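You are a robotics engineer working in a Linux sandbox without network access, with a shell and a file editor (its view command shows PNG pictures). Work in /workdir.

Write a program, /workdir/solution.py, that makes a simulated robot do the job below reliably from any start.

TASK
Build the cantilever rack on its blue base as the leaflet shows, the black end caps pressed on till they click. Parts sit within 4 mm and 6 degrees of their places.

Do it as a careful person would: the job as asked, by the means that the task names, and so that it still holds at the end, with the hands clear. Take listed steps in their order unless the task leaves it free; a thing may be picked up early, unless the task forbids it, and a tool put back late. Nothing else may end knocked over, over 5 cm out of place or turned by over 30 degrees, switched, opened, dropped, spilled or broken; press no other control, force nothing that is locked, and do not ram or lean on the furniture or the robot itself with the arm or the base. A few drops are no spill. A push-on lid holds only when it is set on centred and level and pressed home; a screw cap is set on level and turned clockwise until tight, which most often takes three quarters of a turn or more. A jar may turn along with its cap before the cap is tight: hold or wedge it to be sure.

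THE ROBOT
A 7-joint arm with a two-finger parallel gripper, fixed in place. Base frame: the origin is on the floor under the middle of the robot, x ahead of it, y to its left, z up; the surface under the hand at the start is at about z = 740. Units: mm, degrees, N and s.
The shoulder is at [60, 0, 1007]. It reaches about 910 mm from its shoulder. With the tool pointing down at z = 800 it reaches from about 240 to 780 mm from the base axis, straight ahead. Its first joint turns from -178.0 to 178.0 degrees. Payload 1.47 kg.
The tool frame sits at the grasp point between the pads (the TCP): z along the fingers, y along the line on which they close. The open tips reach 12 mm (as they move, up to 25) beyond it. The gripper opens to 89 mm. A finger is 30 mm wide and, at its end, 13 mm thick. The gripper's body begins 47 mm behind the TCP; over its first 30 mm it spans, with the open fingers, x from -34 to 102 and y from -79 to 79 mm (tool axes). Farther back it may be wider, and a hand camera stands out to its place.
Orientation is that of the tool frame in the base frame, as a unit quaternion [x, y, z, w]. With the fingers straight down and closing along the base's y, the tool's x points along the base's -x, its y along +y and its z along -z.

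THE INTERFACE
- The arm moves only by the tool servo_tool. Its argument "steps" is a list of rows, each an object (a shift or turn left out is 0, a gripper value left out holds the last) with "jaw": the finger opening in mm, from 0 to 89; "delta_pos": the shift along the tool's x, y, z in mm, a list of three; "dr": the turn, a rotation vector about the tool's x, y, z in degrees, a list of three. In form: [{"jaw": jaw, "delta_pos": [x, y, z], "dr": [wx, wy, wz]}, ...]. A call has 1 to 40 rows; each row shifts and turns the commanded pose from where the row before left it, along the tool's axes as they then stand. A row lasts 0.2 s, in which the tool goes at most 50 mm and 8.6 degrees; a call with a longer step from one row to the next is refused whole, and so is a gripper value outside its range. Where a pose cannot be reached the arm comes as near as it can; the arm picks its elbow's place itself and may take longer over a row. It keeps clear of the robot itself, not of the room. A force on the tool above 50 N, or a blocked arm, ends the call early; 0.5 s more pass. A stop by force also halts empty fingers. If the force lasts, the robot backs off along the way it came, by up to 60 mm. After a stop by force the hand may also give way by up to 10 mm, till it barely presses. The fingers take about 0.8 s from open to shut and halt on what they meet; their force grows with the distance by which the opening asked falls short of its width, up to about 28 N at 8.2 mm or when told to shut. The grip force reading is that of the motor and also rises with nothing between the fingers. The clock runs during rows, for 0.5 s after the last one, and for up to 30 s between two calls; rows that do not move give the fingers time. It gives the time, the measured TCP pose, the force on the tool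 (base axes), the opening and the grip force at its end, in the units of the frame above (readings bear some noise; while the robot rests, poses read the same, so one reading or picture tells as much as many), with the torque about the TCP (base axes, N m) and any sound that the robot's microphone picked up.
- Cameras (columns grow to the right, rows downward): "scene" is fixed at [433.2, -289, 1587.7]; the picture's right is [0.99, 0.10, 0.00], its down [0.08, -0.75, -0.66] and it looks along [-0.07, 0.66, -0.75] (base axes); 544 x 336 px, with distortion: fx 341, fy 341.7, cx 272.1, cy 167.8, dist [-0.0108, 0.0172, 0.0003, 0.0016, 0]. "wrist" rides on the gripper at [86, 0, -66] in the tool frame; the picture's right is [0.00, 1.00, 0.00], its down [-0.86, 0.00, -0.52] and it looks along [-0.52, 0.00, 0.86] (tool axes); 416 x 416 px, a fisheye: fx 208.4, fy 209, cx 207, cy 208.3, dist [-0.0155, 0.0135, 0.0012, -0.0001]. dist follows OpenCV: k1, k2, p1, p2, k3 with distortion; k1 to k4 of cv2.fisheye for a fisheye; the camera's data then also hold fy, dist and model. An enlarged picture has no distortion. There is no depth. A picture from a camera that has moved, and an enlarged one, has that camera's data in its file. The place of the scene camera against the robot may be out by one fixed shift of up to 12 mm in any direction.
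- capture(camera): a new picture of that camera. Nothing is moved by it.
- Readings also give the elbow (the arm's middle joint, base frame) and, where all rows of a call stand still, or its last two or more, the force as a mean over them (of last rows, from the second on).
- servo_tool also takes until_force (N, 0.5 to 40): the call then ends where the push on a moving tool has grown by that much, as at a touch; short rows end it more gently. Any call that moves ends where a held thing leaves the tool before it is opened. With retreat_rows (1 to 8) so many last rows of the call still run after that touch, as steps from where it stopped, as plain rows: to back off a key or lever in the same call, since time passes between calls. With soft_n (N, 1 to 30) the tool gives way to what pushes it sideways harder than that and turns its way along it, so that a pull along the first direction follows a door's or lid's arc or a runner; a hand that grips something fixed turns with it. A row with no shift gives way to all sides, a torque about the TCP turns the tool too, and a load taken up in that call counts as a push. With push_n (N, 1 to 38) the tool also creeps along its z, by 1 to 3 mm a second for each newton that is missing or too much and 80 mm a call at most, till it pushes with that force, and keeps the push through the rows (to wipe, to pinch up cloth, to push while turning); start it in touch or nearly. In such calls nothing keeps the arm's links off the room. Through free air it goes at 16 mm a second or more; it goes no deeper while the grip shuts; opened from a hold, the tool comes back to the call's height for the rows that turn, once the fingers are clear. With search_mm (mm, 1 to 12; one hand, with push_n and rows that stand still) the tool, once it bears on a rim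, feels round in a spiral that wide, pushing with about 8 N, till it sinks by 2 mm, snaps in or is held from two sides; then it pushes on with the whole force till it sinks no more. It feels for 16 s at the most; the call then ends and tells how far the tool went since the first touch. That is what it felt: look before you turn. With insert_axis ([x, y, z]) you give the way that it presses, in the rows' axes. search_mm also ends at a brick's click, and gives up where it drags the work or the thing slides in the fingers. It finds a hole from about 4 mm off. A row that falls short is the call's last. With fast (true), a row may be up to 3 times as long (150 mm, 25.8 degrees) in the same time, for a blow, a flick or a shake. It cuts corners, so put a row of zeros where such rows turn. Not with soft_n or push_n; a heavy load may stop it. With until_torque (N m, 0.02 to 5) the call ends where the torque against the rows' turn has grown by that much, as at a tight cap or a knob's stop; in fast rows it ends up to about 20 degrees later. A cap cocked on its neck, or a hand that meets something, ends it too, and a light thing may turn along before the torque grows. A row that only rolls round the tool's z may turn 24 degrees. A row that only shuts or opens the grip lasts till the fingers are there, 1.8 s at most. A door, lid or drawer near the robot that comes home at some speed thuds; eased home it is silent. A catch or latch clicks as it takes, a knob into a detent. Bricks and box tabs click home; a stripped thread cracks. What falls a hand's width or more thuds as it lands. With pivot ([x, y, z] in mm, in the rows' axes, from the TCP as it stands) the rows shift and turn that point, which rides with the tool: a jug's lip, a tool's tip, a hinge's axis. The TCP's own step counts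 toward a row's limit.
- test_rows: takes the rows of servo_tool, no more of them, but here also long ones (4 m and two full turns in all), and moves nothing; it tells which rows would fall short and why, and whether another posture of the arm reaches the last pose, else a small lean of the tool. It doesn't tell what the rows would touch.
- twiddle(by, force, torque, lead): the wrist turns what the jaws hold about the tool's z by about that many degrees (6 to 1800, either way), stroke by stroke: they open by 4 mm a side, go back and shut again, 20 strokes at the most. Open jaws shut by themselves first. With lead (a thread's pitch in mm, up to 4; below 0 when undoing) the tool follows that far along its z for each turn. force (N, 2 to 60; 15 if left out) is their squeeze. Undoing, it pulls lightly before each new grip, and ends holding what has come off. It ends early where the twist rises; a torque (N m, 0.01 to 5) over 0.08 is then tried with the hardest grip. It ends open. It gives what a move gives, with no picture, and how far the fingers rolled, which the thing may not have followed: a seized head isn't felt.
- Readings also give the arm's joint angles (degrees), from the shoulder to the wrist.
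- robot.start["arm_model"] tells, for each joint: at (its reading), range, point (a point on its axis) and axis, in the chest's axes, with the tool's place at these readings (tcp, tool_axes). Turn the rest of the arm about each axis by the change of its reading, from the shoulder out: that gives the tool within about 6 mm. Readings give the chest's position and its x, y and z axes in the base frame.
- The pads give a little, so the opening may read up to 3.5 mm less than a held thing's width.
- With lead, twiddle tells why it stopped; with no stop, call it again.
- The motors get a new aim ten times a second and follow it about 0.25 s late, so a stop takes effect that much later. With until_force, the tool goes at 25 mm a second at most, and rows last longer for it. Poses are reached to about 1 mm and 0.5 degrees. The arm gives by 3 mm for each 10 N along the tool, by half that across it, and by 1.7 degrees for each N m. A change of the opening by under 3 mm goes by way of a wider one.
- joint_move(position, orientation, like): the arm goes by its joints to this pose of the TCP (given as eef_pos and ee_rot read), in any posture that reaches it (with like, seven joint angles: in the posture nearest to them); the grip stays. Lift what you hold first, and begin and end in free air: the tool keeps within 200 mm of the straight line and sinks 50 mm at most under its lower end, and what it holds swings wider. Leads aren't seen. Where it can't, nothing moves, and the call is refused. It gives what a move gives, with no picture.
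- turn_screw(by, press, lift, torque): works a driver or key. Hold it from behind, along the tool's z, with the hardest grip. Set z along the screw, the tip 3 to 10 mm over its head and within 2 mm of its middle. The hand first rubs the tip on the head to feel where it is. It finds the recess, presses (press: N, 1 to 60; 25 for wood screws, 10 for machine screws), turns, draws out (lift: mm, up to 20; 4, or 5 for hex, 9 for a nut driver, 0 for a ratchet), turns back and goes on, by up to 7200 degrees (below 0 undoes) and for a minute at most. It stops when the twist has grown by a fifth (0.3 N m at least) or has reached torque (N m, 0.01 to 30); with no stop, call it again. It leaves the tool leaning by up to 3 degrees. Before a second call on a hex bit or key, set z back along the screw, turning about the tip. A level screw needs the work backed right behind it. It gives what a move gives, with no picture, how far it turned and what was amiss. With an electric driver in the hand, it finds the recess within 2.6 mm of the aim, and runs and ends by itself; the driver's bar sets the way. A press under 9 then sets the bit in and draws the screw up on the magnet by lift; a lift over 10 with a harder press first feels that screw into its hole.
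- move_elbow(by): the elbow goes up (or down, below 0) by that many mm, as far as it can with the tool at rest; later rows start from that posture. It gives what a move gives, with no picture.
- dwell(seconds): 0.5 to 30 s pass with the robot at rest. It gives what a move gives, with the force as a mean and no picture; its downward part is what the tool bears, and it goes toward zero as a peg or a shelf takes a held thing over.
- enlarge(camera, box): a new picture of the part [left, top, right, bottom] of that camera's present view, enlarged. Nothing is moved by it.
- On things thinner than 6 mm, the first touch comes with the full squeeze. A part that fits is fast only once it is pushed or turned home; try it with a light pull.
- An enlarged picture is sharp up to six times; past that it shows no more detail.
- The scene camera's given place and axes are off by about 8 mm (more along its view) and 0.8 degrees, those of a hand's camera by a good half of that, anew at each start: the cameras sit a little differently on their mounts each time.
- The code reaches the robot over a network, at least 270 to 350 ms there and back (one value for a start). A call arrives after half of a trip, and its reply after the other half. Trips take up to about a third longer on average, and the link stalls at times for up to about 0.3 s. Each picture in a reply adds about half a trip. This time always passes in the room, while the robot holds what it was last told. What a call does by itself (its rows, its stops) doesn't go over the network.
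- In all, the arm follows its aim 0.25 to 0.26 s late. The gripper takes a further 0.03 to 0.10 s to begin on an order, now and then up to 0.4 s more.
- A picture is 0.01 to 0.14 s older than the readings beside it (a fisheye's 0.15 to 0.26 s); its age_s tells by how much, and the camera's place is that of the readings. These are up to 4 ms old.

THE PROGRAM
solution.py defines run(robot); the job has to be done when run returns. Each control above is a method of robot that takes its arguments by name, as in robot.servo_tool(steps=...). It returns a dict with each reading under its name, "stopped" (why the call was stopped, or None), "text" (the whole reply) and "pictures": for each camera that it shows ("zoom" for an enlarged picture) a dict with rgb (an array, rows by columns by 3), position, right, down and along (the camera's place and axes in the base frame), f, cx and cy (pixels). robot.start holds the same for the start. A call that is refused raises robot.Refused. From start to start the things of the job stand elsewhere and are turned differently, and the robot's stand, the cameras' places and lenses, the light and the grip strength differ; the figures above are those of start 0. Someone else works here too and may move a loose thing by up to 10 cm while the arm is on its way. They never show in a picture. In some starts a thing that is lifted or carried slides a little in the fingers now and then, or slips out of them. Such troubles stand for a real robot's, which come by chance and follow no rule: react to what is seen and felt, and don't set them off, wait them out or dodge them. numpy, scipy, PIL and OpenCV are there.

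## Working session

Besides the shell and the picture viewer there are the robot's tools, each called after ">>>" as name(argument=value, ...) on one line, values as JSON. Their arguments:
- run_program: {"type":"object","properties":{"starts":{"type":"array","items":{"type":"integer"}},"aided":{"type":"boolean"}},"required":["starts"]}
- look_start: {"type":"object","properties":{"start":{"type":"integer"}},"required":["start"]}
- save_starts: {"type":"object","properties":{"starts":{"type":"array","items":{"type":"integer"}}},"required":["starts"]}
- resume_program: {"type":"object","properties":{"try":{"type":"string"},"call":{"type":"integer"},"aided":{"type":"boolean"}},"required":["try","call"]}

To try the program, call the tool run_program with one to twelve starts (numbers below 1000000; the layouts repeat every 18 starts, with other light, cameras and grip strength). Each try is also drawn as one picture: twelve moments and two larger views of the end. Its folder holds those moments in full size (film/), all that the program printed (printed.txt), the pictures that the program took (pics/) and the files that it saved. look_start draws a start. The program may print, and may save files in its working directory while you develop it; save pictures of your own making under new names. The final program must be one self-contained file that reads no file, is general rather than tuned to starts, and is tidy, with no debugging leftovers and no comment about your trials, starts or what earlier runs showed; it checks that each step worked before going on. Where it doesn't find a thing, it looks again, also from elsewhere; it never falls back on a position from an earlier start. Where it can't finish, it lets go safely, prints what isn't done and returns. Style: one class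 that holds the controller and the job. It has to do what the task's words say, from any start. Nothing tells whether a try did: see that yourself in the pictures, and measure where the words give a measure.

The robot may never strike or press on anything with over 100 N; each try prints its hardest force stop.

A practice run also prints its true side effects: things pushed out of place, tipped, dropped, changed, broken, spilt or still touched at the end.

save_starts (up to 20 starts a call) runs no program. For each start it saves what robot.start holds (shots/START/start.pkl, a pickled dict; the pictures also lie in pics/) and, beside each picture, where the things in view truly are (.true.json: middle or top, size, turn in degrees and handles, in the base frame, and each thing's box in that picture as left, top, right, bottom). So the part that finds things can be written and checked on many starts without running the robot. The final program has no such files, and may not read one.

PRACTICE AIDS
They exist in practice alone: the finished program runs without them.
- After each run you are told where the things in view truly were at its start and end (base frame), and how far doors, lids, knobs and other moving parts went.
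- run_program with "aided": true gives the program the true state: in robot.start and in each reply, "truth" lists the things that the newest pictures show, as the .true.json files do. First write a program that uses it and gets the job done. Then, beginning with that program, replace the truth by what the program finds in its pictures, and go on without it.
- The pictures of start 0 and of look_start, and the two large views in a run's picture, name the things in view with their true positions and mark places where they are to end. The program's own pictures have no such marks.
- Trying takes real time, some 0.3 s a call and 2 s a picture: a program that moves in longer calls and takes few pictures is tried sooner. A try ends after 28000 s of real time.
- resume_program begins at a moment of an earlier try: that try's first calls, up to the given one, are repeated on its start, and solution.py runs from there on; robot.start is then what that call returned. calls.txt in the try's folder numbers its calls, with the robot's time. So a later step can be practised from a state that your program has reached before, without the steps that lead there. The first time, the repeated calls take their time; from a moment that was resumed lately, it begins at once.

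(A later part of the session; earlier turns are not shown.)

```bash
cd /workdir/dev; cat src/j_act.py
```

```text
    # ------------------------------------------------------------ measuring

    def outline_of(self, thing, margin):
        """Points round a thing that a picture of it has to take in."""
        return (moved(thing.pose, SHAPES[thing.kind].edge[::5])[:, None] + margin * CORNERS).reshape(-1, 3)

    def confirm(self, thing, views):
        """Fit a loose part anew to these close views, and tell whether each of them shows it there."""
        kind = thing.kind
        sights = self.sights(views, kind, thing.pose, thing)
        labels = self.unclaimed(views, SHAPES[kind].colours[0], thing)
        pose = self.appraise(kind, thing.pose, sights, labels, (6, 4), thing).pose
        best = self.best_variant(kind, pose, sights, labels, thing)
        pose = best.pose
        standing = kind in ('upright', 'pin') and abs(pose[2, 2]) > 0.995
        lying = kind == 'pin' and abs(pose[2, 2]) < 0.1 and abs(pose[2, 3] - TABLE_Z - 7) < 3.5
        if standing or lying:
            axis = unit(pose[:3, 2] * (UP if standing else 1 - UP))
            place = shift(*pose[:2, 3], pose[2, 3] if standing else TABLE_Z + 7)
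            pose = place @ turn(*np.degrees(np.cross(pose[:3, 2], axis))) @ frame(pose[:3, :3])
            holds = firmness((3, 3, 3 if standing else 0.1, 0.01, 0.01, 5), inverse(pose) @ place)
            pose = self.fit(kind, pose, sights, (3, 2, 1.5), holds)[0]
        if kind == 'pin':
            pose = pose @ turn(z=-difference(thing.pose, pose)[5])
        area, right, _ = self.coverage(kind, pose, sights, labels).T
        LOG('confirm', kind, difference(thing.pose, pose), round(best.share, 2), right / (area + 1), TRUTH(kind, pose))
        again = any(np.linalg.norm(spot - pose[:3, 3]) < 8 for spot in self.rejected)
        strict = 0.6 if again else 1
        plain = kind == 'cap' or (kind == 'pin' and (right > 0.85 * area).all())
        pale = (right < 0.55 * strict * area - 20).sum()
        if best.share < (0.15 if plain else 0.45) * strict or pale > (again and best.share > 0.5 and len(area) > 1):
            self.rejected.append(thing.pose[:3, 3])
            return False
        thing.pose = pose
        return True

    def refine_near(self, spot, views, *without):
        """Correct the poses of what lies close to a spot, where these views show it well."""
        self.follow_holders(views, spot, 70)
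        for thing in self.loose_near(shift(*spot)[None], 55, *without):
            sights = self.sights(views, thing.kind, thing.pose, thing)
            pose, share = self.fit(thing.kind, thing.pose, sights, (4, 3, 2), firmness((1, 1, 1, 1, 1, 1)))
            if share > 0.6 and len(sights) > 1:
                thing.pose = pose

    def grip_evidence(self, view):
        """The maps by which a picture of the held part is judged, and lines of sight to the patch that it makes there."""
        form, eye = SHAPES[self.held.kind], view.tool @ self.mount
        colour, boxes = form.colours[0], self.scenery(self.held)[0]
        votes = np.float32(VOTES[colour])
        votes[[OTHER, WOOD, BLACK]] = -0.2, -0.2, 1 if colour == BLACK else -0.1
        votes = votes[view.label]
        votes[outline_mask(view, eye, view.hand[:-2], 0) & (view.label == BLACK)] = 0 if colour == BLACK else -0.3
        points = moved(view.tool @ self.firm_grip, form.inside)
        before = ray_hits(eye[:3, 3], points, boxes) < np.linalg.norm(points - eye[:3, 3], axis=1)[:, None] - 25
        in_sight = ~outline_mask(view, eye, np.concatenate([view.hand[-2:], boxes[before.any(0)]]), 2)
        painted = (view.label == colour) & ~outline_mask(view, eye, boxes[self.scenery(self.held)[1] == colour], 3)
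        patches = cv2.connectedComponents(cv2.dilate(np.uint8(painted), np.ones((5, 5))))[1]
        own = np.isin(patches, patches[outline_mask(view, eye, view.tool @ self.firm_grip @ form.boxes[:1], 0)])
        pixels = np.argwhere(painted & own & in_sight & (colour != BLACK))[:, ::-1]
        pixels = self.random.permutation(pixels)[:150]
        rays = np.c_[(pixels - view.centre) / view.f, np.ones(len(pixels))]
        return [*edge_maps(view), votes, np.float32(in_sight)], rays

    def measure_grip(self, beside=np.zeros((0, 3))):
        """Picture the held part and fit how it sits between the pads; gives the view, and whether it has slid."""
        kind, form = self.held.kind, SHAPES[self.held.kind]
        view = self.photograph(np.vstack([self.outline_of(self.held, 14), beside]))
        maps, rays = self.grip_evidence(view)

        def climb(slides, stages, price, fill=0.0):
            for spread, count, tolerance in stages:
                children = np.repeat(slides, count, axis=0)
                slides = np.vstack([np.zeros(4), slides, self.random.normal(children, spread)])
                poses = inverse(self.mount) @ slid(self.firm_grip, slides)
                merits = grip_merits(form, view, poses, maps, tolerance)
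                merits -= price * np.linalg.norm(slides * (1, 3, 1, 0.7), axis=1)
                if fill:
                    shares = explained(form, poses, rays)
                    merits += fill * (shares - shares[0])
                slides = slides[np.argsort(-merits)[:20]]
            return slides[0], merits.max()

        def refine(slide, merit):
            firm = slid(self.firm_grip, slide[None])[0]
            holds = firmness((0.4, 0.3, 0.4, 0.3, 0.3, 0.3), inverse(firm) @ PINCH)
            sights = self.sights([view], kind, view.tool @ firm, self.held)
            pose, share = self.fit(kind, view.tool @ firm, sights, (2, 1.5), holds)
            grip = inverse(view.tool) @ pose
            return Record(firm=firm, grip=grip, size=np.linalg.norm(slide), merit=merit, share=share, slide=slide,
                          filled=explained(form, (inverse(self.mount) @ grip)[None], rays)[0])

        starts = np.outer((-35, -12, 0, 12, 35), (0, 0, 0, 1))
        finish = [((1.5, 0.2, 1.5, 1.5), 30, 0.9), ((0.7, 0.2, 0.7, 0.7), 30, 0.3), ((0.4, 0.2, 0.4, 0.4), 20, 0.3)]
        best = still = refine(np.zeros(4), climb(np.zeros((1, 4)), [((0.6, 0.3, 0.6, 0.4), 100, 0.3)], 0.03)[1])
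        near = refine(*climb(starts, [((6, 0, 6, 9), 420, 1.8)] + finish, 0.008))
        if near.merit > max(still.merit + 0.13, 0.38) and near.size > 2.5:
            enough = max(still.share + 0.1, 0.4 if near.merit > still.merit + 0.3 else 0.55)
            if near.merit > max(still.merit + 0.28, 0.7):
                enough = 0.3
            if (near.size > 5 and near.share > enough) or (kind != 'upright' and near.share >= SHOWN[kind]):
                best = near
        if best.share < SHOWN[kind] or (kind != 'cap' and (near.merit < 0.42 or best.filled < 0.85 < len(rays) / 100)):
            far = refine(*max((climb(starts, [((spread, 0, spread, 9), 1200, 1.8), ((4, 0, 4, 4), 60, 1.8)] + finish, 0.003, 0.6)
                               for spread in (12, 22)), key=lambda trial: trial[1]))
            LOG('shares', 'far', far.slide.round(1), '%.2f %.2f cov %.2f>%.2f' % (far.merit, far.share, best.filled, far.filled))
            better = far.filled > best.filled + 0.1 or far.share > best.share + 0.1
            if better and far.merit > best.merit + 0.17 and far.share > 0.4 and far.size > 5:
                best = far
        self.firm_grip, self.grip = best.firm, best.grip if best.share > 0.45 else best.firm
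        borne_out = best.merit > 0.6 or (near.merit > 0.5 and (best is near or near.size < 4))
        self.held.unsure = self.held.askew or (best.share < SHOWN[kind] and not borne_out)
        self.carry_along()
        LOG('grip', kind, 'SLID' * (best is not still), near.slide if best is still else best.slide, '%.2f %.2f %.2f' % (still.merit, near.merit, best.share), TRUTH(kind, self.held.pose, view.tool))
        return view, best is not still

    def move_in_rack(self, thing, pose):
        """Give a part of the rack a new pose, and move along all that it bears."""
        slots = [slot for step in self.steps[1:] for slot in step if slot.part and slot.part is not thing]
        offsets = [inverse(seat_of(slot)) @ slot.part.pose for slot in slots]
        thing.pose = pose
        for slot, offset in zip(slots, offsets):
            slot.part.pose = seat_of(slot) @ offset

    def measure_bearers(self, slot, views):
        """Correct the poses of the parts that bear a place, and tell whether they are seen about where they were."""
        seen = False
        for thing in [bearer.part for bearer, _ in slot.seats]:
            sights = self.sights(views, thing.kind, thing.pose, thing)
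            pose, share = self.fit(thing.kind, thing.pose, sights, (4, 3, 2, 1.5), rack_play(thing.kind))
            LOG('bearer', thing.kind, difference(thing.pose, pose), round(share, 2), TRUTH(thing.kind, pose))
            if share > 0.4:
                self.move_in_rack(thing, pose)
                seen = True
        return seen

    # ------------------------------------------------------------ handling

    def opening(self, tool, width, *without):
        """The widest of a few openings at which the fingers have room at this pose."""
        gaps = np.minimum(width + np.array([24, 16, PLAY]), WIDE_OPEN)
        room = clearance(tool @ np.array([fingers(gap) for gap in gaps]), self.obstacles(*without), 5)
        return gaps[np.argmax(room >= min(room[-1], 4))]

    def trim(self, tool, point):
        """Bring the hand to this pose more closely than one move does, above all this point of its frame."""
        for left in (3, 2, 1, 0):
            error = (tool - self.tool)[:3] @ np.r_[point, 1]
            twist = difference(self.tool, tool)[3:]
            if (np.linalg.norm(error) < 1.2 - 0.15 * left and np.abs(twist).max() < 0.7 - 0.12 * left) or not left:
                break
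            self.glide(shift(*0.75 * error) @ self.tool @ shift(*point) @ turn(*0.75 * twist) @ shift(*-point))
        LOG('trim', 3 - left, error, twist)

    def take(self, move):
        """Look at the part from two sides and pick it up; or only note where it is, if it isn't as it was."""
        site, thing = move.site, move.site.thing
        before, tool = thing.pose, site.pose @ move.grasp
        thing.tries += 0.25
        self.set_jaw(self.opening(tool, move.width + site.askew, thing) if move.width > 0 else 0)
        views = self.look(before[:3, 3], SHAPES[thing.kind].reach + 20, [Record(tool=standoff(tool))],
                          distances=(230, 300, 380), leans=(28, 40), near=move.joints)
        if self.is_gone(thing, views, 1):
            return self.forget(thing)
        self.go(standoff(tool), move.joints)
        views.append(self.photograph(self.outline_of(thing, 15)))
        if not self.confirm(thing, views):
            return self.forget(thing)
        change = difference(before, thing.pose)
        site.pose = thing.pose @ inverse(before) @ site.pose
        tool = site.pose @ move.grasp
        self.refine_near(tool[:3, 3], views, thing)
        cramped = np.isinf(self.access([site], move.grasp[None], np.array([move.width]))[0][0])
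        if np.linalg.norm(change[:3]) > 5 or np.linalg.norm(change[3:]) > 8 or (cramped and thing.tries % 1 < 0.5):
            return None
        return self.grasp(thing, tool, move) if move.width > 0 else self.push(thing, tool, site.way[1])

    def push(self, thing, tool, stroke):
        """Set the shut fingertips behind a part and push it along the table."""
        self.pushes += 1
        if not self.glide(tool @ shift(z=-40), tool, until_force=6)['stopped']:
            self.glide(shift(*stroke) @ tool, pace=5, until_force=8)
        thing.pose = shift(*(self.tool - tool)[:2, 3]) @ thing.pose
        self.glide(shift(*-3 * unit(stroke)) @ self.tool, shift(*-3 * unit(stroke) + 60 * UP) @ self.tool, pace=15)
        self.forget(thing)

    def shove(self, move):
        """Set the shut fingertips against the base, shove the rack along the table and find it anew."""
        base, tool = self.steps[0][0].part, move.tool
        self.shoves += 1
        self.set_jaw(0)
        self.go(standoff(tool), move.joints)
        if not self.glide(tool @ shift(z=-40), tool, until_force=6)['stopped']:
            self.glide(shift(*move.stroke) @ tool, pace=3, until_force=20)
            LOG('shoved', (self.tool - tool)[:3, 3], self.reading['force'])
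            self.move_in_rack(base, shift(*0.6 * (self.tool - tool)[:2, 3]) @ base.pose)
            self.glide(tool, pace=10)
        self.glide(tool @ shift(z=-40), standoff(tool), pace=20)
        self.inspect([])

    def grasp(self, thing, tool, move):
        """Go in to a part, shut the fingers on it and lift it."""
        thing.tries += 1
        self.failed[thing.kind].append(inverse(thing.pose) @ tool)
        self.doubt_near(np.concatenate([thing.pose @ SHAPES[thing.kind].boxes, tool @ fingers(move.width + PLAY)]), 3, thing)
        try:
            self.glide(tool @ shift(z=-40), tool, until_force=8)
            if np.linalg.norm(difference(self.tool, tool)[:3]) > 5:
                self.doubts.append(self.tool[:3, 3].copy())
                raise Stuck(f'the fingers met something on their way to the {thing.kind}')
            self.trim(tool, np.zeros(3))
            miss = difference(self.tool, tool)
            gap = self.set_jaw(0)['finger_gap']
            LOG('took', miss, gap, self.reading['gripper_force'])
            if gap < 3:
                self.rejected.append(thing.pose[:3, 3])
                self.forget(thing)
            if gap < 3 or not (move.site.anyhow or -3.5 < gap - move.width < 2 + move.site.askew):
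                raise Stuck(f'the fingers shut at {gap:.0f} mm on the {thing.kind}')
            thing.askew = move.site.anyhow or gap > move.width + 2.5
            self.held, self.width = thing, gap if thing.askew else move.width
            self.grip = self.firm_grip = shift(miss[0], 0, miss[2]) @ turn(y=miss[4]) @ inverse(move.grasp)
            if self.glide(shift(*move.site.way[1]) @ self.tool, until_force=16)['stopped']:
                self.glide(tool, until_force=8)
                raise Stuck(f'the {thing.kind} is caught')
        except Stuck:
            self.let_go(move.width + move.site.askew, thing)
            raise
        thing.tries = 0
        self.glide(shift(*move.site.way[1]) @ self.tool, until_force=16)
        for _ in range(4):
            has_slid = self.measure_grip()[1]
            sunk = TABLE_Z + 70 - moved(thing.pose, SHAPES[thing.kind].corners)[:, 2].min()
            if not has_slid or thing.kind != 'upright' or sunk < 20:
                break
            self.glide(shift(z=sunk) @ self.tool, until_force=16)

    def let_go(self, width, thing):
        """Open the fingers, unless they are empty, and draw the hand back."""
        self.held = None
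        if self.reading['finger_gap'] > 3:
            self.set_jaw(self.opening(self.tool, width, thing))
        self.glide(self.tool @ shift(z=-40), standoff(self.tool), pace=20)

    def set_down(self, move):
        """Stand or lay the held part on the table."""
        thing, pose = self.held, move.site.pose
        self.go(shift(z=60) @ pose @ inverse(self.grip), move.joints)
        if self.measure_grip()[1]:
            return
        tool = pose @ inverse(self.grip)
        if not self.glide(shift(z=25) @ tool, pace=20, until_force=10)['stopped']:
            self.glide(shift(z=-5 - 25 * thing.unsure) @ tool, pace=3, until_force=3)
        LOG('down', difference(pose, thing.pose), self.reading['force'])
        thing.pose, thing.tries, thing.stays = shift(*(thing.pose - pose)[:2, 3]) @ pose, 0, True
        self.errands = [errand for errand in self.errands if errand is not thing]
        self.let_go(self.width, thing)
        if move.site.cost >= DROP or thing.unsure:
            self.forget(thing)

    def put_away(self):
        """Set the held part down in a way in which it rests well, or else as it is held."""
        kind, sites = self.held.kind, self.stations(self.held.kind) + self.drops(self.held)
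        move = self.plan_ahead(kind, [], sites) or self.plan(kind, [], [], sites)
        if not move:
            raise Stuck(f'there is no room to set the {kind} down')
        self.set_down(move)

    def empty_hand(self):
        for _ in range(5):
            if self.held:
                self.put_away()

    def fit_in(self, move):
        """Feed the held part into its place, or draw it back if it doesn't go home."""
        thing, slot = self.held, move.site.slot
        kind, same = thing.kind, inverse(seat_of(slot)) @ move.site.pose
        slot.misses += 1
        self.go(shift(*move.site.way[0]) @ move.site.pose @ inverse(self.grip), move.joints)
        view, has_slid = self.measure_grip(moved(move.site.pose, SHAPES[kind].corners))
        if has_slid or thing.unsure:
            slot.misses -= 1
            return
        if not self.measure_bearers(slot, [view]) and slot.misses % 2 != (kind == 'cap'):
            self.inspect([bearer.part for bearer, _ in slot.seats])
            return
        seat = seat_of(slot) @ same
        tools = [shift(*offset) @ seat @ inverse(self.grip) for offset in way_in(kind, seat)]
        self.check(self.glide(*tools[:2], pace=12))
        self.trim(tools[1], moved(self.grip @ inverse(same), np.array([TIPS[kind]]))[0])
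        if not self.feed(seat):
            thing.tries += 1
            self.glide(tools[1], pace=6, until_force=20)
            self.glide(*tools[1::-1], pace=12)
            raise Stuck(f'the {kind} did not go home')
        thing.slot, slot.part, thing.pose = slot, thing, seat @ inverse(same)
        self.failed[kind].clear()
        self.let_go(self.width, thing)
        if 'pop' in self.heard.split('snap')[-1]:
            self.unseat(thing)
        elif not self.is_seated(thing, [self.photograph(self.outline_of(thing, 20))]):
            self.examine(thing)

    def feed(self, seat):
        """Push the held part from the mouth of its place to its seat, feeling for the way where it catches."""
        kind, down = self.held.kind, -seat[:3, 2]
        axis = (down @ self.tool[:3, :3]).tolist()

        def short():
            return moved(inverse(seat) @ self.held.pose - np.eye(4), SHAPES[kind].corners)[:, 2].max()

        self.heard = ''
        slack = 4.5 if kind == 'upright' else 2
        for force in (7, 12, 18):
            reply = self.glide(shift(*down * (short() + 11)) @ self.tool, pace=4, until_force=force)
            LOG('in', difference(seat, self.held.pose), self.reading['force'], str(reply['stopped'])[:18], self.heard)
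            before = short()
            if before > slack and reply['stopped'] and 'snap' not in self.heard:
                self.call('servo_tool', steps=[{}] * 3, push_n=12, search_mm=4 if before > DEPTHS[kind] - 6 else 2,
                          insert_axis=axis)
                LOG('felt', difference(seat, self.held.pose), self.reading['force'], str(self.reading['stopped'])[:70], self.heard)
            if kind == 'cap' and 'snap' in self.heard:
                return True
            if not reply['stopped'] or short() < -7:
                return False
            if kind != 'cap' and short() < slack:
                return True
            if short() > max(before - 3, 4.5):
                return kind == 'upright' and short() < 20
        return kind != 'cap' and short() < 3.5
```

```bash
cd /workdir/dev; cat src/k_job.py; cat src/c_robot.py
```

```text
    # ------------------------------------------------------------ keeping track

    def is_gone(self, thing, views, least):
        """Whether so many of these views show the spot of a thing well, and most of those show it bare."""
        area, right, _ = self.coverage(thing.kind, thing.pose, self.sights(views, thing.kind, thing.pose, thing)).T
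        well = area > 0.1 * SHAPES[thing.kind].area.sum()
        return well.sum() >= least and (right < 0.3 * area)[well].mean() > 0.5

    def is_seated(self, thing, views):
        """Whether these views show a part of the rack at its seat."""
        kind, seat = thing.kind, seat_of(thing.slot)
        sights = self.sights(views, kind, thing.pose, thing)
        pose, share = self.fit(kind, thing.pose, sights, (4, 3, 2), rack_play(kind))
        area, right, _ = self.coverage(kind, pose, sights).T
        off = difference(seat, pose)
        LOG('seated', kind, off, round(share, 2), right / (area + 1), TRUTH(kind, pose))
        return share > SEATED[kind] and (right > 0.5 * area + 20).any() and np.linalg.norm(off[:3]) < 3.5

    def unseat(self, thing):
        LOG('UNSEAT', thing.kind)
        thing.slot.part = thing.slot = None

    def examine(self, thing):
        """Look closely at a part of the rack that bears no other; loosen it or strike it off if it is out of place."""
        kind, seat = thing.kind, seat_of(thing.slot)
        if any(bearer is thing.slot for other in self.rack() for bearer, _ in other.slot.seats):
            return
        self.empty_hand()
        views = self.look_round(seat[:3, 3], SHAPES[kind].reach + 35, 3, distances=(240, 320, 400), leans=(35, 50, 65))
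        sights = self.sights(views, kind, seat, thing)
        labels = self.unclaimed(views, SHAPES[kind].colours[0], thing)
        fits = [self.appraise(kind, seat @ shift(z=rise), sights, labels, (4, 3, 2), thing)
                for rise in np.arange(0, DEPTHS[kind] + 4, 5)]
        best = max(fits, key=lambda fit: fit.score)
        off = difference(seat, best.pose)
        LOG('examine', kind, off, round(best.share, 2), best.sound, TRUTH(kind, best.pose))
        if best.sound and best.share > max(SEATED[kind], 0.5):
            if np.linalg.norm(off[:3]) > 3.7 or misfit(thing.slot, best.pose) > 7:
                thing.pose = best.pose
                self.unseat(thing)
        elif self.is_gone(thing, views, 2) if kind in SYMMETRIES else len(views) > 1 and best.share < 0.45:
            self.forget(thing)

    def inspect(self, things):
        """Look the rack over, find it anew if it has been moved, and examine those of these parts that look amiss."""
        base, rack = self.steps[0][0].part, self.rack()
        views = self.look_round(base.pose[:3, 3] + 110 * UP, 260, 3, distances=(440, 520), leans=(36, 48))
        labels = self.unclaimed(views, BLUE, base)
        best = None
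        for poses in ([base.pose], None):
            if not (best and best.sound and best.share > 0.6):
                fits = [self.appraise('base', pose, self.sights(views, 'base', pose, *rack), labels, (12, 8, 5, 3, 2))
                        for pose in poses or self.flat_poses(views, self.unclaimed(views, BLUE, *rack), 'base')]
                best = max(fits + [best] * bool(best), key=lambda fit: fit.score * fit.sound)
        LOG('inspect', difference(base.pose, best.pose), round(best.share, 2), best.sound, TRUTH('base', best.pose))
        change = np.linalg.norm(difference(base.pose, best.pose)) * best.sound
        if change > 1.5:
            self.move_in_rack(base, best.pose)
        if change > 6:
            self.doubt_near(base.pose @ SHAPES['base'].boxes, 10)
            for thing in self.loose():
                thing.judged = False
        for thing in things[::-1]:
            if thing is not base and not self.is_seated(thing, views):
                self.examine(thing)

    def missing(self):
        return [kind for kind in PARTS if len(self.all_of(kind)) < SHAPES[kind].count]

    def shortfall(self):
        return sum(SHAPES[kind].count - len(self.all_of(kind)) for kind in PARTS)

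    def update(self, views):
        """Strike off what these views show to be gone, and find in them what is missing; gives the unclear spots."""
        self.things = [thing for thing in self.things
                       if thing.slot or thing is self.held or thing.kind == 'leaflet' or not self.is_gone(thing, views, 2)]
        self.find_holders(views)
        for slot in self.open_slots():
            if slot.kind in self.missing():
                self.find_in_place(views, slot)
        unclear = [(kind, spot) for heights in (np.arange(6, 62, 7), np.arange(66, 280, 10))
                   for kind in self.missing() for spot in self.find(views, kind, heights)]
        self.find_holders(views)
        self.adopt()
        return unclear

    def find_in_place(self, views, slot):
        """A part that slipped out over its place may have dropped into it."""
        kind, seat = slot.kind, seat_of(slot)
        labels = self.unclaimed(views, SHAPES[kind].colours[0])
        fit = self.appraise(kind, seat, self.sights(views, kind, seat), labels, (4, 3, 2))
        if fit.sound and fit.share > 0.5:
            self.add(kind, fit.pose)

    def adopt(self):
        """Count as fitted the loose parts that are seen to sit in the open places. A cap has to be heard."""
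        for slot in self.open_slots():
            for thing in self.loose(slot.kind):
                if slot.kind != 'cap' and not slot.part and misfit(slot, thing.pose) < 3.5:
                    thing.slot, slot.part, thing.pose = slot, thing, seat_of(slot)

    def search(self, spot, reach=210):
        """Look round a spot where things may have changed, and find anew the loose part that was there."""
        views = self.look_round(np.r_[spot[:2], TABLE_Z + max(30, (spot[2] - TABLE_Z) / 2)], reach, 3,
                                distances=(300 + reach / 2, 380 + reach / 2))
        stale = [thing for thing in self.loose() if np.linalg.norm(thing.pose[:3, 3] - spot) < 5 and len(views) > 1]
        self.things = [thing for thing in self.things if thing not in stale]
        self.follow_holders(views, spot, reach / 2)
        self.update(views)
        LOG('search', spot, self.missing())

    def look_everywhere(self):
        self.surveys += 1
        self.rejected = [spot for k, spot in enumerate(self.rejected)
                         if all(np.linalg.norm(spot - other) > 10 for other in self.rejected[:k])]
        self.take_stock(self.survey(self.overview(*azimuth(self.table.top[:3, 3]) + np.array([-22, 22])), True))
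        self.unfound = self.shortfall()

    def overview(self, *headings):
        """Wide pictures from high up, in these directions."""
        return [view for heading in sorted(headings, key=lambda angle: abs(angle - self.joints[0]))
                for view in self.look(np.r_[SHOULDER[:2], TABLE_Z] + 540 * turn(z=heading)[:3, 0], 900,
                                      distances=(620, 660), leans=(6, 14, 22))]

    def patches(self, wide, everywhere):
        """The middles of a few patches that cover the table where the wide views show things, or everywhere."""
        painted = np.isin(np.arange(CLAIMED + 1), (BLUE, GREEN, ORANGE, YELLOW, BLACK, WOOD))
        busy = self.likelihood(wide, self.unclaimed(wide, GREY), painted, *self.over_table([12]))[..., 0] > 0.3
        cells = self.table.cells
        usable = (self.table.inset > 22) & (radius(cells) < 860)
        for leaflet in self.all_of('leaflet'):
            usable &= box_distance(cells.reshape(-1, 3), leaflet.pose @ LEAFLET_BACK).min(1).reshape(usable.shape) > 25
        todo = np.float32(usable * (busy + 0.02 * everywhere))
        middles = []
        while len(middles) < 10 and todo.sum() > 3:
            i, j = np.unravel_index((cv2.GaussianBlur(todo, (0, 0), 85 / CELL) * usable).argmax(), todo.shape)
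            covered = np.linalg.norm(cells - cells[i, j], axis=2) < 175
            if todo[covered].sum() < 3:
                break
            middles.append(cells[i, j])
            todo[covered] = 0
        return middles

    def survey(self, wide, everywhere):
        """Picture the table patch by patch, from three sides each."""
        way = np.sign(azimuth(self.table.top[:3, 3]) - self.joints[0] + 0.01)
        return [view for middle in sorted(self.patches(wide, everywhere), key=lambda middle: way * azimuth(middle))
                for view in self.look_round(middle + 30 * UP, 215, 3, distances=(420, 480))]

    def take_stock(self, views):
        """Find what is missing in these views, and look more closely at the spots that they leave unclear."""
        visited = []
        for kind, spot in self.update(views):
            if kind in self.missing() and len(visited) < 5 and all(np.linalg.norm((spot - other)[:2]) > 70 for other in visited):
                visited.append(spot)
                self.search(spot, 150)
        LOG('stock', self.missing(), [(t.kind, t.pose[:3, 3].round(), TRUTH(t.kind, t.pose)) for t in self.all_of('cap')])

    def view_leaflet(self, views):
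        """Find the leaflet in these views, and picture it from there until more views no longer change its place."""
        more, before = [], np.zeros(3)
        for _ in range(3):
            for leaflet in self.find_leaflet(views + more):
                middle = moved(leaflet.pose, SHAPES['leaflet'].centre[None])[0]
                if np.linalg.norm(middle - before) < 50:
                    return more
                more += self.look_round(middle, 330, 2, distances=(420, 500), leans=(36, 48))
                before = middle
        return more

    def explore(self):
        """Find the table and all that stands on it, keeping above everything until that is done."""
        self.glide(shift(z=max(1120 - self.tool[2, 3], 10)) @ self.tool)
        wide = self.overview(azimuth(self.tool[:3, 3]))
        self.map_table(wide)
        wide += self.overview(*azimuth(self.table.top[:3, 3]) + np.array([-22, 22]))
        self.map_table(wide)
        views, base = [], None
        while not base:
            if len(views) > 45:
                raise Stuck('the base is not in sight')
            views += self.survey(wide, bool(views))
            views += self.view_leaflet(wide + views)
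            base = self.place_base(views)
        for roll in (90, -90):
            views += self.look(base.pose[:3, 3], 150, views[-1:], distances=(380, 460), rolls=(roll,))
        base.pose = self.calibrate(base.pose, views, (6, 4, 3, 2, 2))
        base.slot, self.steps[0][0].part = self.steps[0][0], base
        LOG('mount', difference(CAMERA, self.mount), TRUTH('base', base.pose))
        self.map_table(wide + views)
        self.take_stock(views)
        if self.shortfall():
            self.look_everywhere()
        self.reserved = np.zeros((0, 4, 4))

    # ------------------------------------------------------------ the job

    def open_slots(self):
        """The places of the leaflet's first unfinished step that are still empty."""
        return next(filter(None, ([slot for slot in step if not slot.part] for step in self.steps)), [])

    def plan_ahead(self, kind, sources, goals):
        """A plan that will still be good when the rack has grown up to its last part of this kind."""
        slots = [slot for step in self.steps for slot in step]
        last = max(k for k, slot in enumerate(slots) if slot.kind == kind)
        reserved = self.reserved
        self.reserved = np.concatenate([reserved] + [seat_of(slot) @ SHAPES[slot.kind].boxes
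                                                     for slot in slots[:last + 1] if not slot.part])
        move = self.plan(kind, sources, [], goals)
        self.reserved = reserved
        return move

    def is_cut_off(self, thing):
        """Whether a part would be hard to take once the rack has grown, or would topple when its neighbour is taken."""
        thing.judged = True
        if thing.kind == 'pin' and abs(thing.pose[2, 3] - TABLE_Z - 19) < 3 and abs(thing.pose[2, 2]) > 0.95:
            if set(self.loose_near(thing.pose @ SHAPES['pin'].boxes, 6, thing)) - set(self.loose('pin', 'cap')):
                return True
        things, stations = self.things, self.stations(thing.kind)
        self.things = [other for other in things if other is thing or other not in self.loose()]
        move = self.plan_ahead(thing.kind, self.sources(thing, False), stations)
        self.things = things
        return not move or move.cost > 20

    def blocker(self, boxes, planner):
        """The loose part near these boxes that has to go, along with any nearer ones, before there is a plan."""
        things = self.things
        gaps = {other: clearance((other.pose @ SHAPES[other.kind].boxes)[None], boxes, 300)[0] - 100 * (other.kind == 'upright')
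                for other in self.loose() if not other.stays and other not in self.errands}
        try:
            for other in sorted(gaps, key=gaps.get)[:5]:
                self.things = [thing for thing in self.things if thing is not other]
                if gaps[other] < 80 and planner():
                    return other
            return None
        finally:
            self.things = things

    def run_errand(self, thing):
        """Make a move towards having this part lie in the open: take it, make room for it, or push it."""
        for planner, act in ((self.plan_aside, self.take), (self.plan_shove, self.shove), (self.plan_push, self.take)):
            move = planner(thing)
            SHOW(move if act == self.take else None)
            if move:
                return act(move)
            other = self.blocker(thing.pose @ SHAPES[thing.kind].boxes, lambda: planner(thing))
            if other:
                return self.errands.append(other)
        thing.stays = True
        return self.errands.pop()

    def fetch(self, slots):
        """Make a move towards having a part for one of these places in the hand, and tell whether there was one."""
        kind = slots[0].kind
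        things = self.loose(kind)

        def planner():
            return self.plan_from(self.loose(kind), self.stations(kind), self.goals(slots))

        move = planner()
        SHOW(move)
        if move:
            self.take(move)
            return True
        errand = next((thing for thing in things if not thing.stays), None)
        if things and not errand:
            errand = self.blocker(np.concatenate([seat_of(slot) @ SHAPES[kind].boxes for slot in slots]), planner)
        if errand:
            self.errands.append(errand)
        elif self.surveys < 6:
            self.things = [thing for thing in self.things if thing not in self.loose()]
            self.look_everywhere()
        else:
            return False
        return True

    def advance(self):
        """Make the next move of the job, and tell whether there was one."""
        slots = self.open_slots()
        self.errands = [thing for thing in self.errands if thing in self.things]
        for thing in self.loose():
            if not (thing.judged or self.held or self.doubts or self.errands) and self.is_cut_off(thing):
                LOG('errand', thing.kind, thing.pose[:3, 3])
                self.errands.append(thing)
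        kind = slots[0].kind if slots else None
        self.unfound = min(self.unfound, self.shortfall())
        if self.held:
            wanted = self.held.kind == kind and self.held not in self.errands and not self.held.unsure
            move = wanted and self.plan(kind, [], self.stations(kind), self.goals(slots))
            SHOW(move)
            if not move:
                self.put_away()
            elif move.site.slot:
                self.fit_in(move)
            else:
                self.set_down(move)
        elif self.doubts:
            self.search(self.doubts.pop())
        elif self.shortfall() > self.unfound and self.surveys < 4:
            self.look_everywhere()
        elif not slots:
            self.inspect(self.rack())
            return bool(self.open_slots())
        elif self.errands:
            self.run_errand(self.errands[-1])
        else:
            return self.fetch(slots)
        return True

    def build(self):
        troubles = 0
        for _ in range(250):
            try:
                if troubles > 25 or not self.advance():
                    break
            except Stuck as trouble:
                LOG('STUCK', trouble)
                troubles += 1
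        LOG('END', [slot.kind for slot in self.open_slots()])

    def finish(self):
        """Set down what is still held, and take the hand up and away."""
        for step in (self.empty_hand, lambda: self.overview(self.joints[0])):
            try:
                step()
            except (Stuck, self.robot.Refused) as trouble:
                print(f'Trouble: {trouble}.')

    def run(self):
        try:
            self.explore()
            self.build()
        except (Stuck, self.robot.Refused) as trouble:
            print(f'Trouble: {trouble}.')
        self.finish()
        left = [slot.kind for step in self.steps[1:] for slot in step if not slot.part]
        print(f"Not done. Still to be fitted: {', '.join(left)}." if left else 'The rack is built.')


def run(robot):
    RackBuilder(robot).run()

# ---------------------------------------------------------------- the robot

JOINT_POINTS = np.array([[60, 0, 1007], [60, 0, 1007], [60, 0, 1300], [112.5, 0, 1300],
                         [35, 0, 1642.5], [35, 0, 1642.5], [-41, 0, 1739.5]])
TOOL_AT_ZERO = shift(-41, 0, 1889.25) @ turn(z=180)
JOINT_LOW = np.array([-175, -116, -175, -3, -175, -95, -175.0])
JOINT_HIGH = np.array([175, 118, 175, 171, 175, 178, 175.0])
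LINKS = ((2, box((5, 165), 70, (1130, 1355))), (3, box((15, 162), (-120, 0), (1250, 1430))),
         (3, box((-12, 82), 47, (1350, 1530))), (4, box((-8, 78), (-108, 0), (1500, 1686))),
         (4, box((-8, 78), (0, 66), (1580, 1686))), (5, box((-84, 35), 48, (1595, 1712))))
POLE = box((-121, -69), (149, 201), (TABLE_Z, 1900))
COLUMN = box((-5, 125), 65, (TABLE_Z, 1070))
TABLE = box(600, 350, (0, 2 * TABLE_Z))
GROUND = box(1500, 1500, (TABLE_Z - 200, TABLE_Z))
CAMERA = shift(86.4, 0, -66.3) @ turn(y=-31.165) @ turn(z=90)
HAND = np.array([box(25, 51, (-75, -47)), box(38, 50, (-155, -75)), box(6, 80, (-90, -45)),
                 box((-54, -30), 17, (-122, -85)), shift(91, 0, -83) @ turn(y=-31) @ box(12.5, 12.5, 12.5),
                 shift(57, 0, -110) @ turn(y=-33) @ box(30, 5, 5), box(52, 52, (-190, -155))])
WIDE_OPEN = 88.0


def fingertip(gap):
    """How far the fingers reach beyond the tool's origin at this opening."""
    return np.sqrt(55 ** 2 - (gap / 2 - 9) ** 2) - 29.7


def fingers(gap, stroke=0.0):
    """The boxes of both fingers in the tool's frame, from the tips back, as they shut by this stroke."""
    tip = max(fingertip(gap), fingertip(gap - stroke))
    steps = ((7.5, 10, 0), (12, 25, 10), (17, 42, 25), (31, 72, 42))
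    return np.array([box(16, sorted((side * (gap - stroke) / 2, side * (gap / 2 + thick))), (tip - back, tip - front))
                     for thick, back, front in steps for side in (-1, 1)])


def link_poses(joints):
    """For each row of joint angles, how each of the seven links has moved from the zero posture."""
    angles = np.radians(joints)
    steps = np.tile(np.eye(4), (len(joints), 7, 1, 1))
    for k in range(7):
        i, j = (2, 0) if k % 2 else (0, 1)
        steps[:, k, i, i] = steps[:, k, j, j] = np.cos(angles[:, k])
        steps[:, k, j, i] = np.sin(angles[:, k])
        steps[:, k, i, j] = -steps[:, k, j, i]
        steps[:, k, :3, 3] = JOINT_POINTS[k] - steps[:, k, :3, :3] @ JOINT_POINTS[k]
        if k:
            steps[:, k] = steps[:, k - 1] @ steps[:, k]
    return steps


def tool_poses(joints):
    return link_poses(joints)[:, 6] @ TOOL_AT_ZERO


def link_boxes(joints):
    links = link_poses(joints)
    return np.stack([links[:, k] @ bounds for k, bounds in LINKS], axis=1)


def solve_joints(targets, joints, rounds=14):
    """Joint angles for these tool poses near the given ones, and whether each pose is reached."""
    joints = np.array(joints, float)
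    freedom = np.array([1, 1, 0.15, 1, 1, 1, 1])
    for _ in range(rounds):
        links = link_poses(joints)
        tool = links[:, 6] @ TOOL_AT_ZERO
        twist = np.cross(tool[:, :3, :3], targets[:, :3, :3], axis=1).sum(2) / 2
        error = np.c_[targets[:, :3, 3] - tool[:, :3, 3], 200 * twist]
        axes = np.stack([links[:, k, :3, 1 if k % 2 else 2] for k in range(7)], axis=1)
        pivots = np.einsum('nkij,kj->nki', links[:, :, :3, :3], JOINT_POINTS) + links[:, :, :3, 3]
        jacobian = np.concatenate([np.cross(axes, tool[:, None, :3, 3] - pivots), 200 * axes], axis=2)
        jacobian *= freedom[:, None]
        square = np.swapaxes(jacobian, 1, 2) @ jacobian + 30 * np.eye(6)
        step = np.degrees(jacobian @ np.linalg.solve(square, error[..., None]))[..., 0] * freedom
        joints += step * np.minimum(1, 25 / (np.abs(step).max(1, keepdims=True) + 1e-9))
    error = tool_poses(joints) - targets
    joints[:, ::2] = (joints[:, ::2] + 180) % 360 - 180
    return joints, (np.abs(error[:, :3, 3]).max(1) < 0.5) & (np.abs(error[:, :3, :3]).max((1, 2)) < 0.005)


def first_guess(targets, swing):
    """Rough joint angles for tool poses, with the elbow swung aside."""
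    joints = np.zeros((len(targets), 7))
    wrist = targets[:, :3, 3] - 247 * targets[:, :3, 2]
    offset = -76 * unit(np.cross(targets[:, :3, 2], turn(z=90)[:3, :3].dot((wrist - SHOULDER).T).T))
    for _ in range(3):
        centre = wrist - offset
        span = np.clip(np.linalg.norm(centre - SHOULDER, axis=1), 120, 640)
        joints[:, 3] = 180 - np.degrees(np.arccos((297.7 ** 2 + 351.2 ** 2 - span ** 2) / (2 * 297.7 * 351.2))) + 22.9
        joints[:, [0, 1, 4, 5, 6]], joints[:, 2] = 0, swing
        reach = moved(link_poses(joints)[:, 3], JOINT_POINTS[4:5])[:, 0] - SHOULDER
        rise = np.clip((centre[:, 2] - SHOULDER[2]) / np.hypot(reach[:, 0], reach[:, 2]), -1, 1)
        joints[:, 1] = np.degrees(np.arccos(rise) - np.arctan2(reach[:, 0], reach[:, 2]))
        joints[:, 0] = azimuth(centre) - azimuth(moved(link_poses(joints)[:, 3], JOINT_POINTS[4:5])[:, 0])
        r = np.swapaxes(link_poses(joints)[:, 3, :3, :3], 1, 2) @ targets[:, :3, :3] @ TOOL_AT_ZERO[:3, :3].T
        joints[:, 4] = np.degrees(np.arctan2(r[:, 1, 2], r[:, 0, 2]))
        joints[:, 5] = np.degrees(np.arccos(np.clip(r[:, 2, 2], -1, 1)))
        joints[:, 6] = np.degrees(np.arctan2(r[:, 2, 1], -r[:, 2, 0]))
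        offset = -76 * link_poses(joints)[:, 5, :3, 0]
    return joints


def awkwardness(joints):
    """A cost for postures near the joints' limits or near a straight elbow or wrist; infinite too near."""
    spare = np.minimum(joints - JOINT_LOW, JOINT_HIGH - joints).min(1)
    cost = (np.maximum(30 - spare, 0) / 12) ** 2 + (np.maximum(55 - joints[:, 3], 0) / 15) ** 2
    cost += (np.maximum(22 - joints[:, 5], 0) / 12) ** 2 + (joints[:, 2] / 45) ** 2
    cost += (np.maximum(-35 - joints[:, 1], 0) / 15) ** 2 + (joints[:, 4] / 150) ** 2
    return np.where((spare > 7) & (joints[:, 3] > 30) & (joints[:, 5] > 4), cost, np.inf)


def in_reach(targets):
    return np.linalg.norm(targets[:, :3, 3] - 247 * targets[:, :3, 2] - SHOULDER, axis=1) < 725


def postures(targets):
    """The most comfortable joint angles for each tool pose, and their cost."""
    best, cost = np.zeros((len(targets), 7)), np.full(len(targets), np.inf)
    for swing in (0, 20, -20, 40, -40, 60, -60):
        todo = np.flatnonzero(in_reach(targets) & (cost > 0.5 + (swing / 45) ** 2))
        if len(todo):
            joints, reached = solve_joints(targets[todo], first_guess(targets[todo], swing), 10)
            price = np.where(reached, awkwardness(joints), np.inf)
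            price += np.maximum(45 - clearance(link_boxes(joints), POLE[None], 45), 0) / 5
            better = price < cost[todo]
            best[todo[better]], cost[todo[better]] = joints[better], price[better]
    return best, cost
```

```bash
cd /workdir/dev; cat t54.py; cat t55.py; cat t_plan.py; grep -n "postures(\|azimuth(self.table" src/*.py; cat ed.py
```

```text
from rp import *
r=Run('028_start211'); b=r.at(244); print(b.held and b.held.kind, b.grip.round(2), b.width)
t=b.held
for kind in ['arm']:
    print('spots',[(s.round(),round(float(c),1)) for s,c in b.free_spots(min(SHAPES[kind].reach,70),5)])
    st=b.stations(kind); dr=b.drops(t); print(len(st),len(dr))
    for name,S in (('st',st),('dr',dr)):
        if not S: continue
        g=inverse(b.grip)[None]
        basic=b.basic_costs(S,g,np.array([b.width]),np.zeros(1),np.zeros((1,3)),np.zeros((1,3)))[:,0]
        cost,_=b.access(S,np.repeat(g,len(S),0),np.full(len(S),b.width))
        print(name,np.isfinite(basic).sum(),np.isfinite(cost).sum(),np.isfinite(cost+basic).sum())
print([(x.kind,x.pose[:3,3].round()) for x in b.things if x.kind in('arm','tie','leaflet')])
from rp import *
r=Run('028_start202')
for call in (214,261):
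    b=r.at(call); slots=b.open_slots(); G=b.goals(slots); kind='tie'
    tool=G[0].pose@inverse(b.grip); solid=np.concatenate([b.obstacles(),[GROUND]])
    print(call,[round(float(clearance((tool@HAND[k:k+1])[None],solid,50)[0]),1) for k in range(len(HAND))], clearance((tool@fingers(b.width+PLAY,PLAY))[None],solid,50), postures(tool[None]))
    print(b.access(G[:1],inverse(b.grip)[None],np.array([b.width])))
T=GRASPS[kind]; basic=b.basic_costs(G,*T)[0]; ok=np.flatnonzero(np.isfinite(basic))
c,j=b.access(G[:1]*len(ok),T[0][ok],T[1][ok]); c+=basic[ok]
print(np.isfinite(c).sum(),len(c))
for k in np.argsort(c)[:60:4]: print(round(c[k],1),T[0][ok[k]][:3,3].round(),T[0][ok[k]][:3,2].round(1),T[0][ok[k]][:3,1].round(1),j[k].round())
from gt import *
import os
class Sim(RackBuilder):
    def take(s,m):
        if m.width<0:
            t=m.site.thing; s.out.append('PUSH %s %s by %s [%.0f] %s'%(t.kind,t.pose[:2,3].round(),m.site.way[1][:2].round(),m.cost,desc(m))); t.pose=s.lowered(t.kind,shift(*m.site.way[1])@t.pose,t); s.pushes+=1; t.judged=t.stays=False; s.errands=[e for e in s.errands if e is not t]; return
        s.held=m.site.thing; s.grip=inverse(m.grasp); s.width=m.width; s.held.pose=m.site.pose
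        s.out.append('%s%s%s[%.0f] %s'%('*' if s.held in s.errands else '',s.held.kind[:3],' ASKEW' if m.site.askew else '',m.cost,desc(m)))
    def set_down(s,m):
        t=s.held; s.held=None; t.pose=m.site.pose; t.stays=True; s.errands=[e for e in s.errands if e is not t]; s.out[-1]+=' %s%s |'%(desc(m),' DROP'*int(m.site.cost>=DROP)); s.n+=1
    def fit_in(s,m):
        t=s.held; s.held=None; t.slot=m.site.slot; t.slot.part=t; t.pose=seat_of(t.slot); s.out[-1]+=' '+desc(m)
    def inspect(s,*a): return True
    def look_everywhere(s): 1/0
    def shove(s,thing,move):
        s.out.append('NUDGE %s %s'%(thing.kind,(move.pose-thing.pose)[:2,3].round())); thing.pose=move.pose; thing.tries+=1
def tabled(s,cls=Sim):
    b=cls(Fake()); th,b.mount,_=pickle.load(open(f'/workdir/dev/gt/{s}.pkl','rb'))
    b.table=pickle.load(open(f'/workdir/dev/gt/table{s}.pkl','rb')); b.reserved=np.zeros((0,4,4))
    for k,p in th:
        if k=='cap': p=levelled(p)@shift(z=9.5)
        b.add(k,p)
    B=b.all_of('base')[0]; B.slot=b.steps[0][0]; B.slot.part=B; b.out=[]; b.n=0; b.surveys=9
    return b
def desc(m):
    T=m.site.pose@m.grasp
    return '%d°'%np.degrees(np.arccos(-T[2,2]))
def sim(s):
    b=tabled(s); t0=time.time(); rack.LOG=lambda *a:0; b.t0=t0; adv=b.advance; b.advance=lambda:time.time()-t0<400 and adv(); b.build(); pickle.dump({k:v for k,v in b.__dict__.items() if k not in ('robot','advance')},open(f'/tmp/end{s%18}.pkl','wb')); left=b.open_slots()
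    print('L%d %.0fs regrasps %d '%(s%18,time.time()-t0,b.n),'; '.join(o for o in b.out if VERB or 'PUSH' in o or 'ASKEW' in o or o[0]=='*' or float(o.split('[')[1].split(']')[0])>LIM),
          'FAIL %s %s'%(left[0].kind,[t.pose[:3,3].astype(int).tolist() for t in b.loose(left[0].kind)]) if left else '',flush=True)
VERB=os.environ.get('V'); LIM=float(os.environ.get('LIM',22))
if __name__=='__main__':
    from multiprocessing import Pool
    with Pool(int(os.environ.get('J',2))) as p: p.map(sim,list(map(int,sys.argv[1:])),1)
src/c_robot.py:116:def postures(targets):
src/g_see.py:141:        heights, heading = CELL * np.arange(46), azimuth(self.table.top[:3, 3]) - 90
src/h_move.py:232:        joints, cost = postures(np.array(poses))
src/i_plan.py:121:        joints[todo], price = postures(tools[todo])
src/i_plan.py:239:        return turns[good[np.isfinite(postures(tools[good])[1])]]
src/i_plan.py:269:            parents = np.repeat(parents[np.isfinite(postures(parents)[1])][:150], 20, axis=0) @ shift(z=fingertip(0))
src/k_job.py:117:        self.take_stock(self.survey(self.overview(*azimuth(self.table.top[:3, 3]) + np.array([-22, 22])), True))
src/k_job.py:147:        way = np.sign(azimuth(self.table.top[:3, 3]) - self.joints[0] + 0.01)
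src/k_job.py:177:        wide += self.overview(*azimuth(self.table.top[:3, 3]) + np.array([-22, 22]))
def sub(f,a,b):
    import glob
    f,=glob.glob('/workdir/dev/src/%s_*.py'%f[0]); s=open(f).read(); assert s.count(a)==1,(f,s.count(a),a); open(f,'w').write(s.replace(a,b))
def cut(f,a,b,new):
    import glob
    f,=glob.glob('/workdir/dev/src/%s_*.py'%f[0]); s=open(f).read(); assert s.count(a)==1,(f,s.count(a),a); i=s.index(a); j=s.index(b,i+1) if b else len(s); open(f,'w').write(s[:i]+new+s[j:])
import atexit; atexit.register(lambda:exec(open('/workdir/dev/build.py').read(),{}))
```

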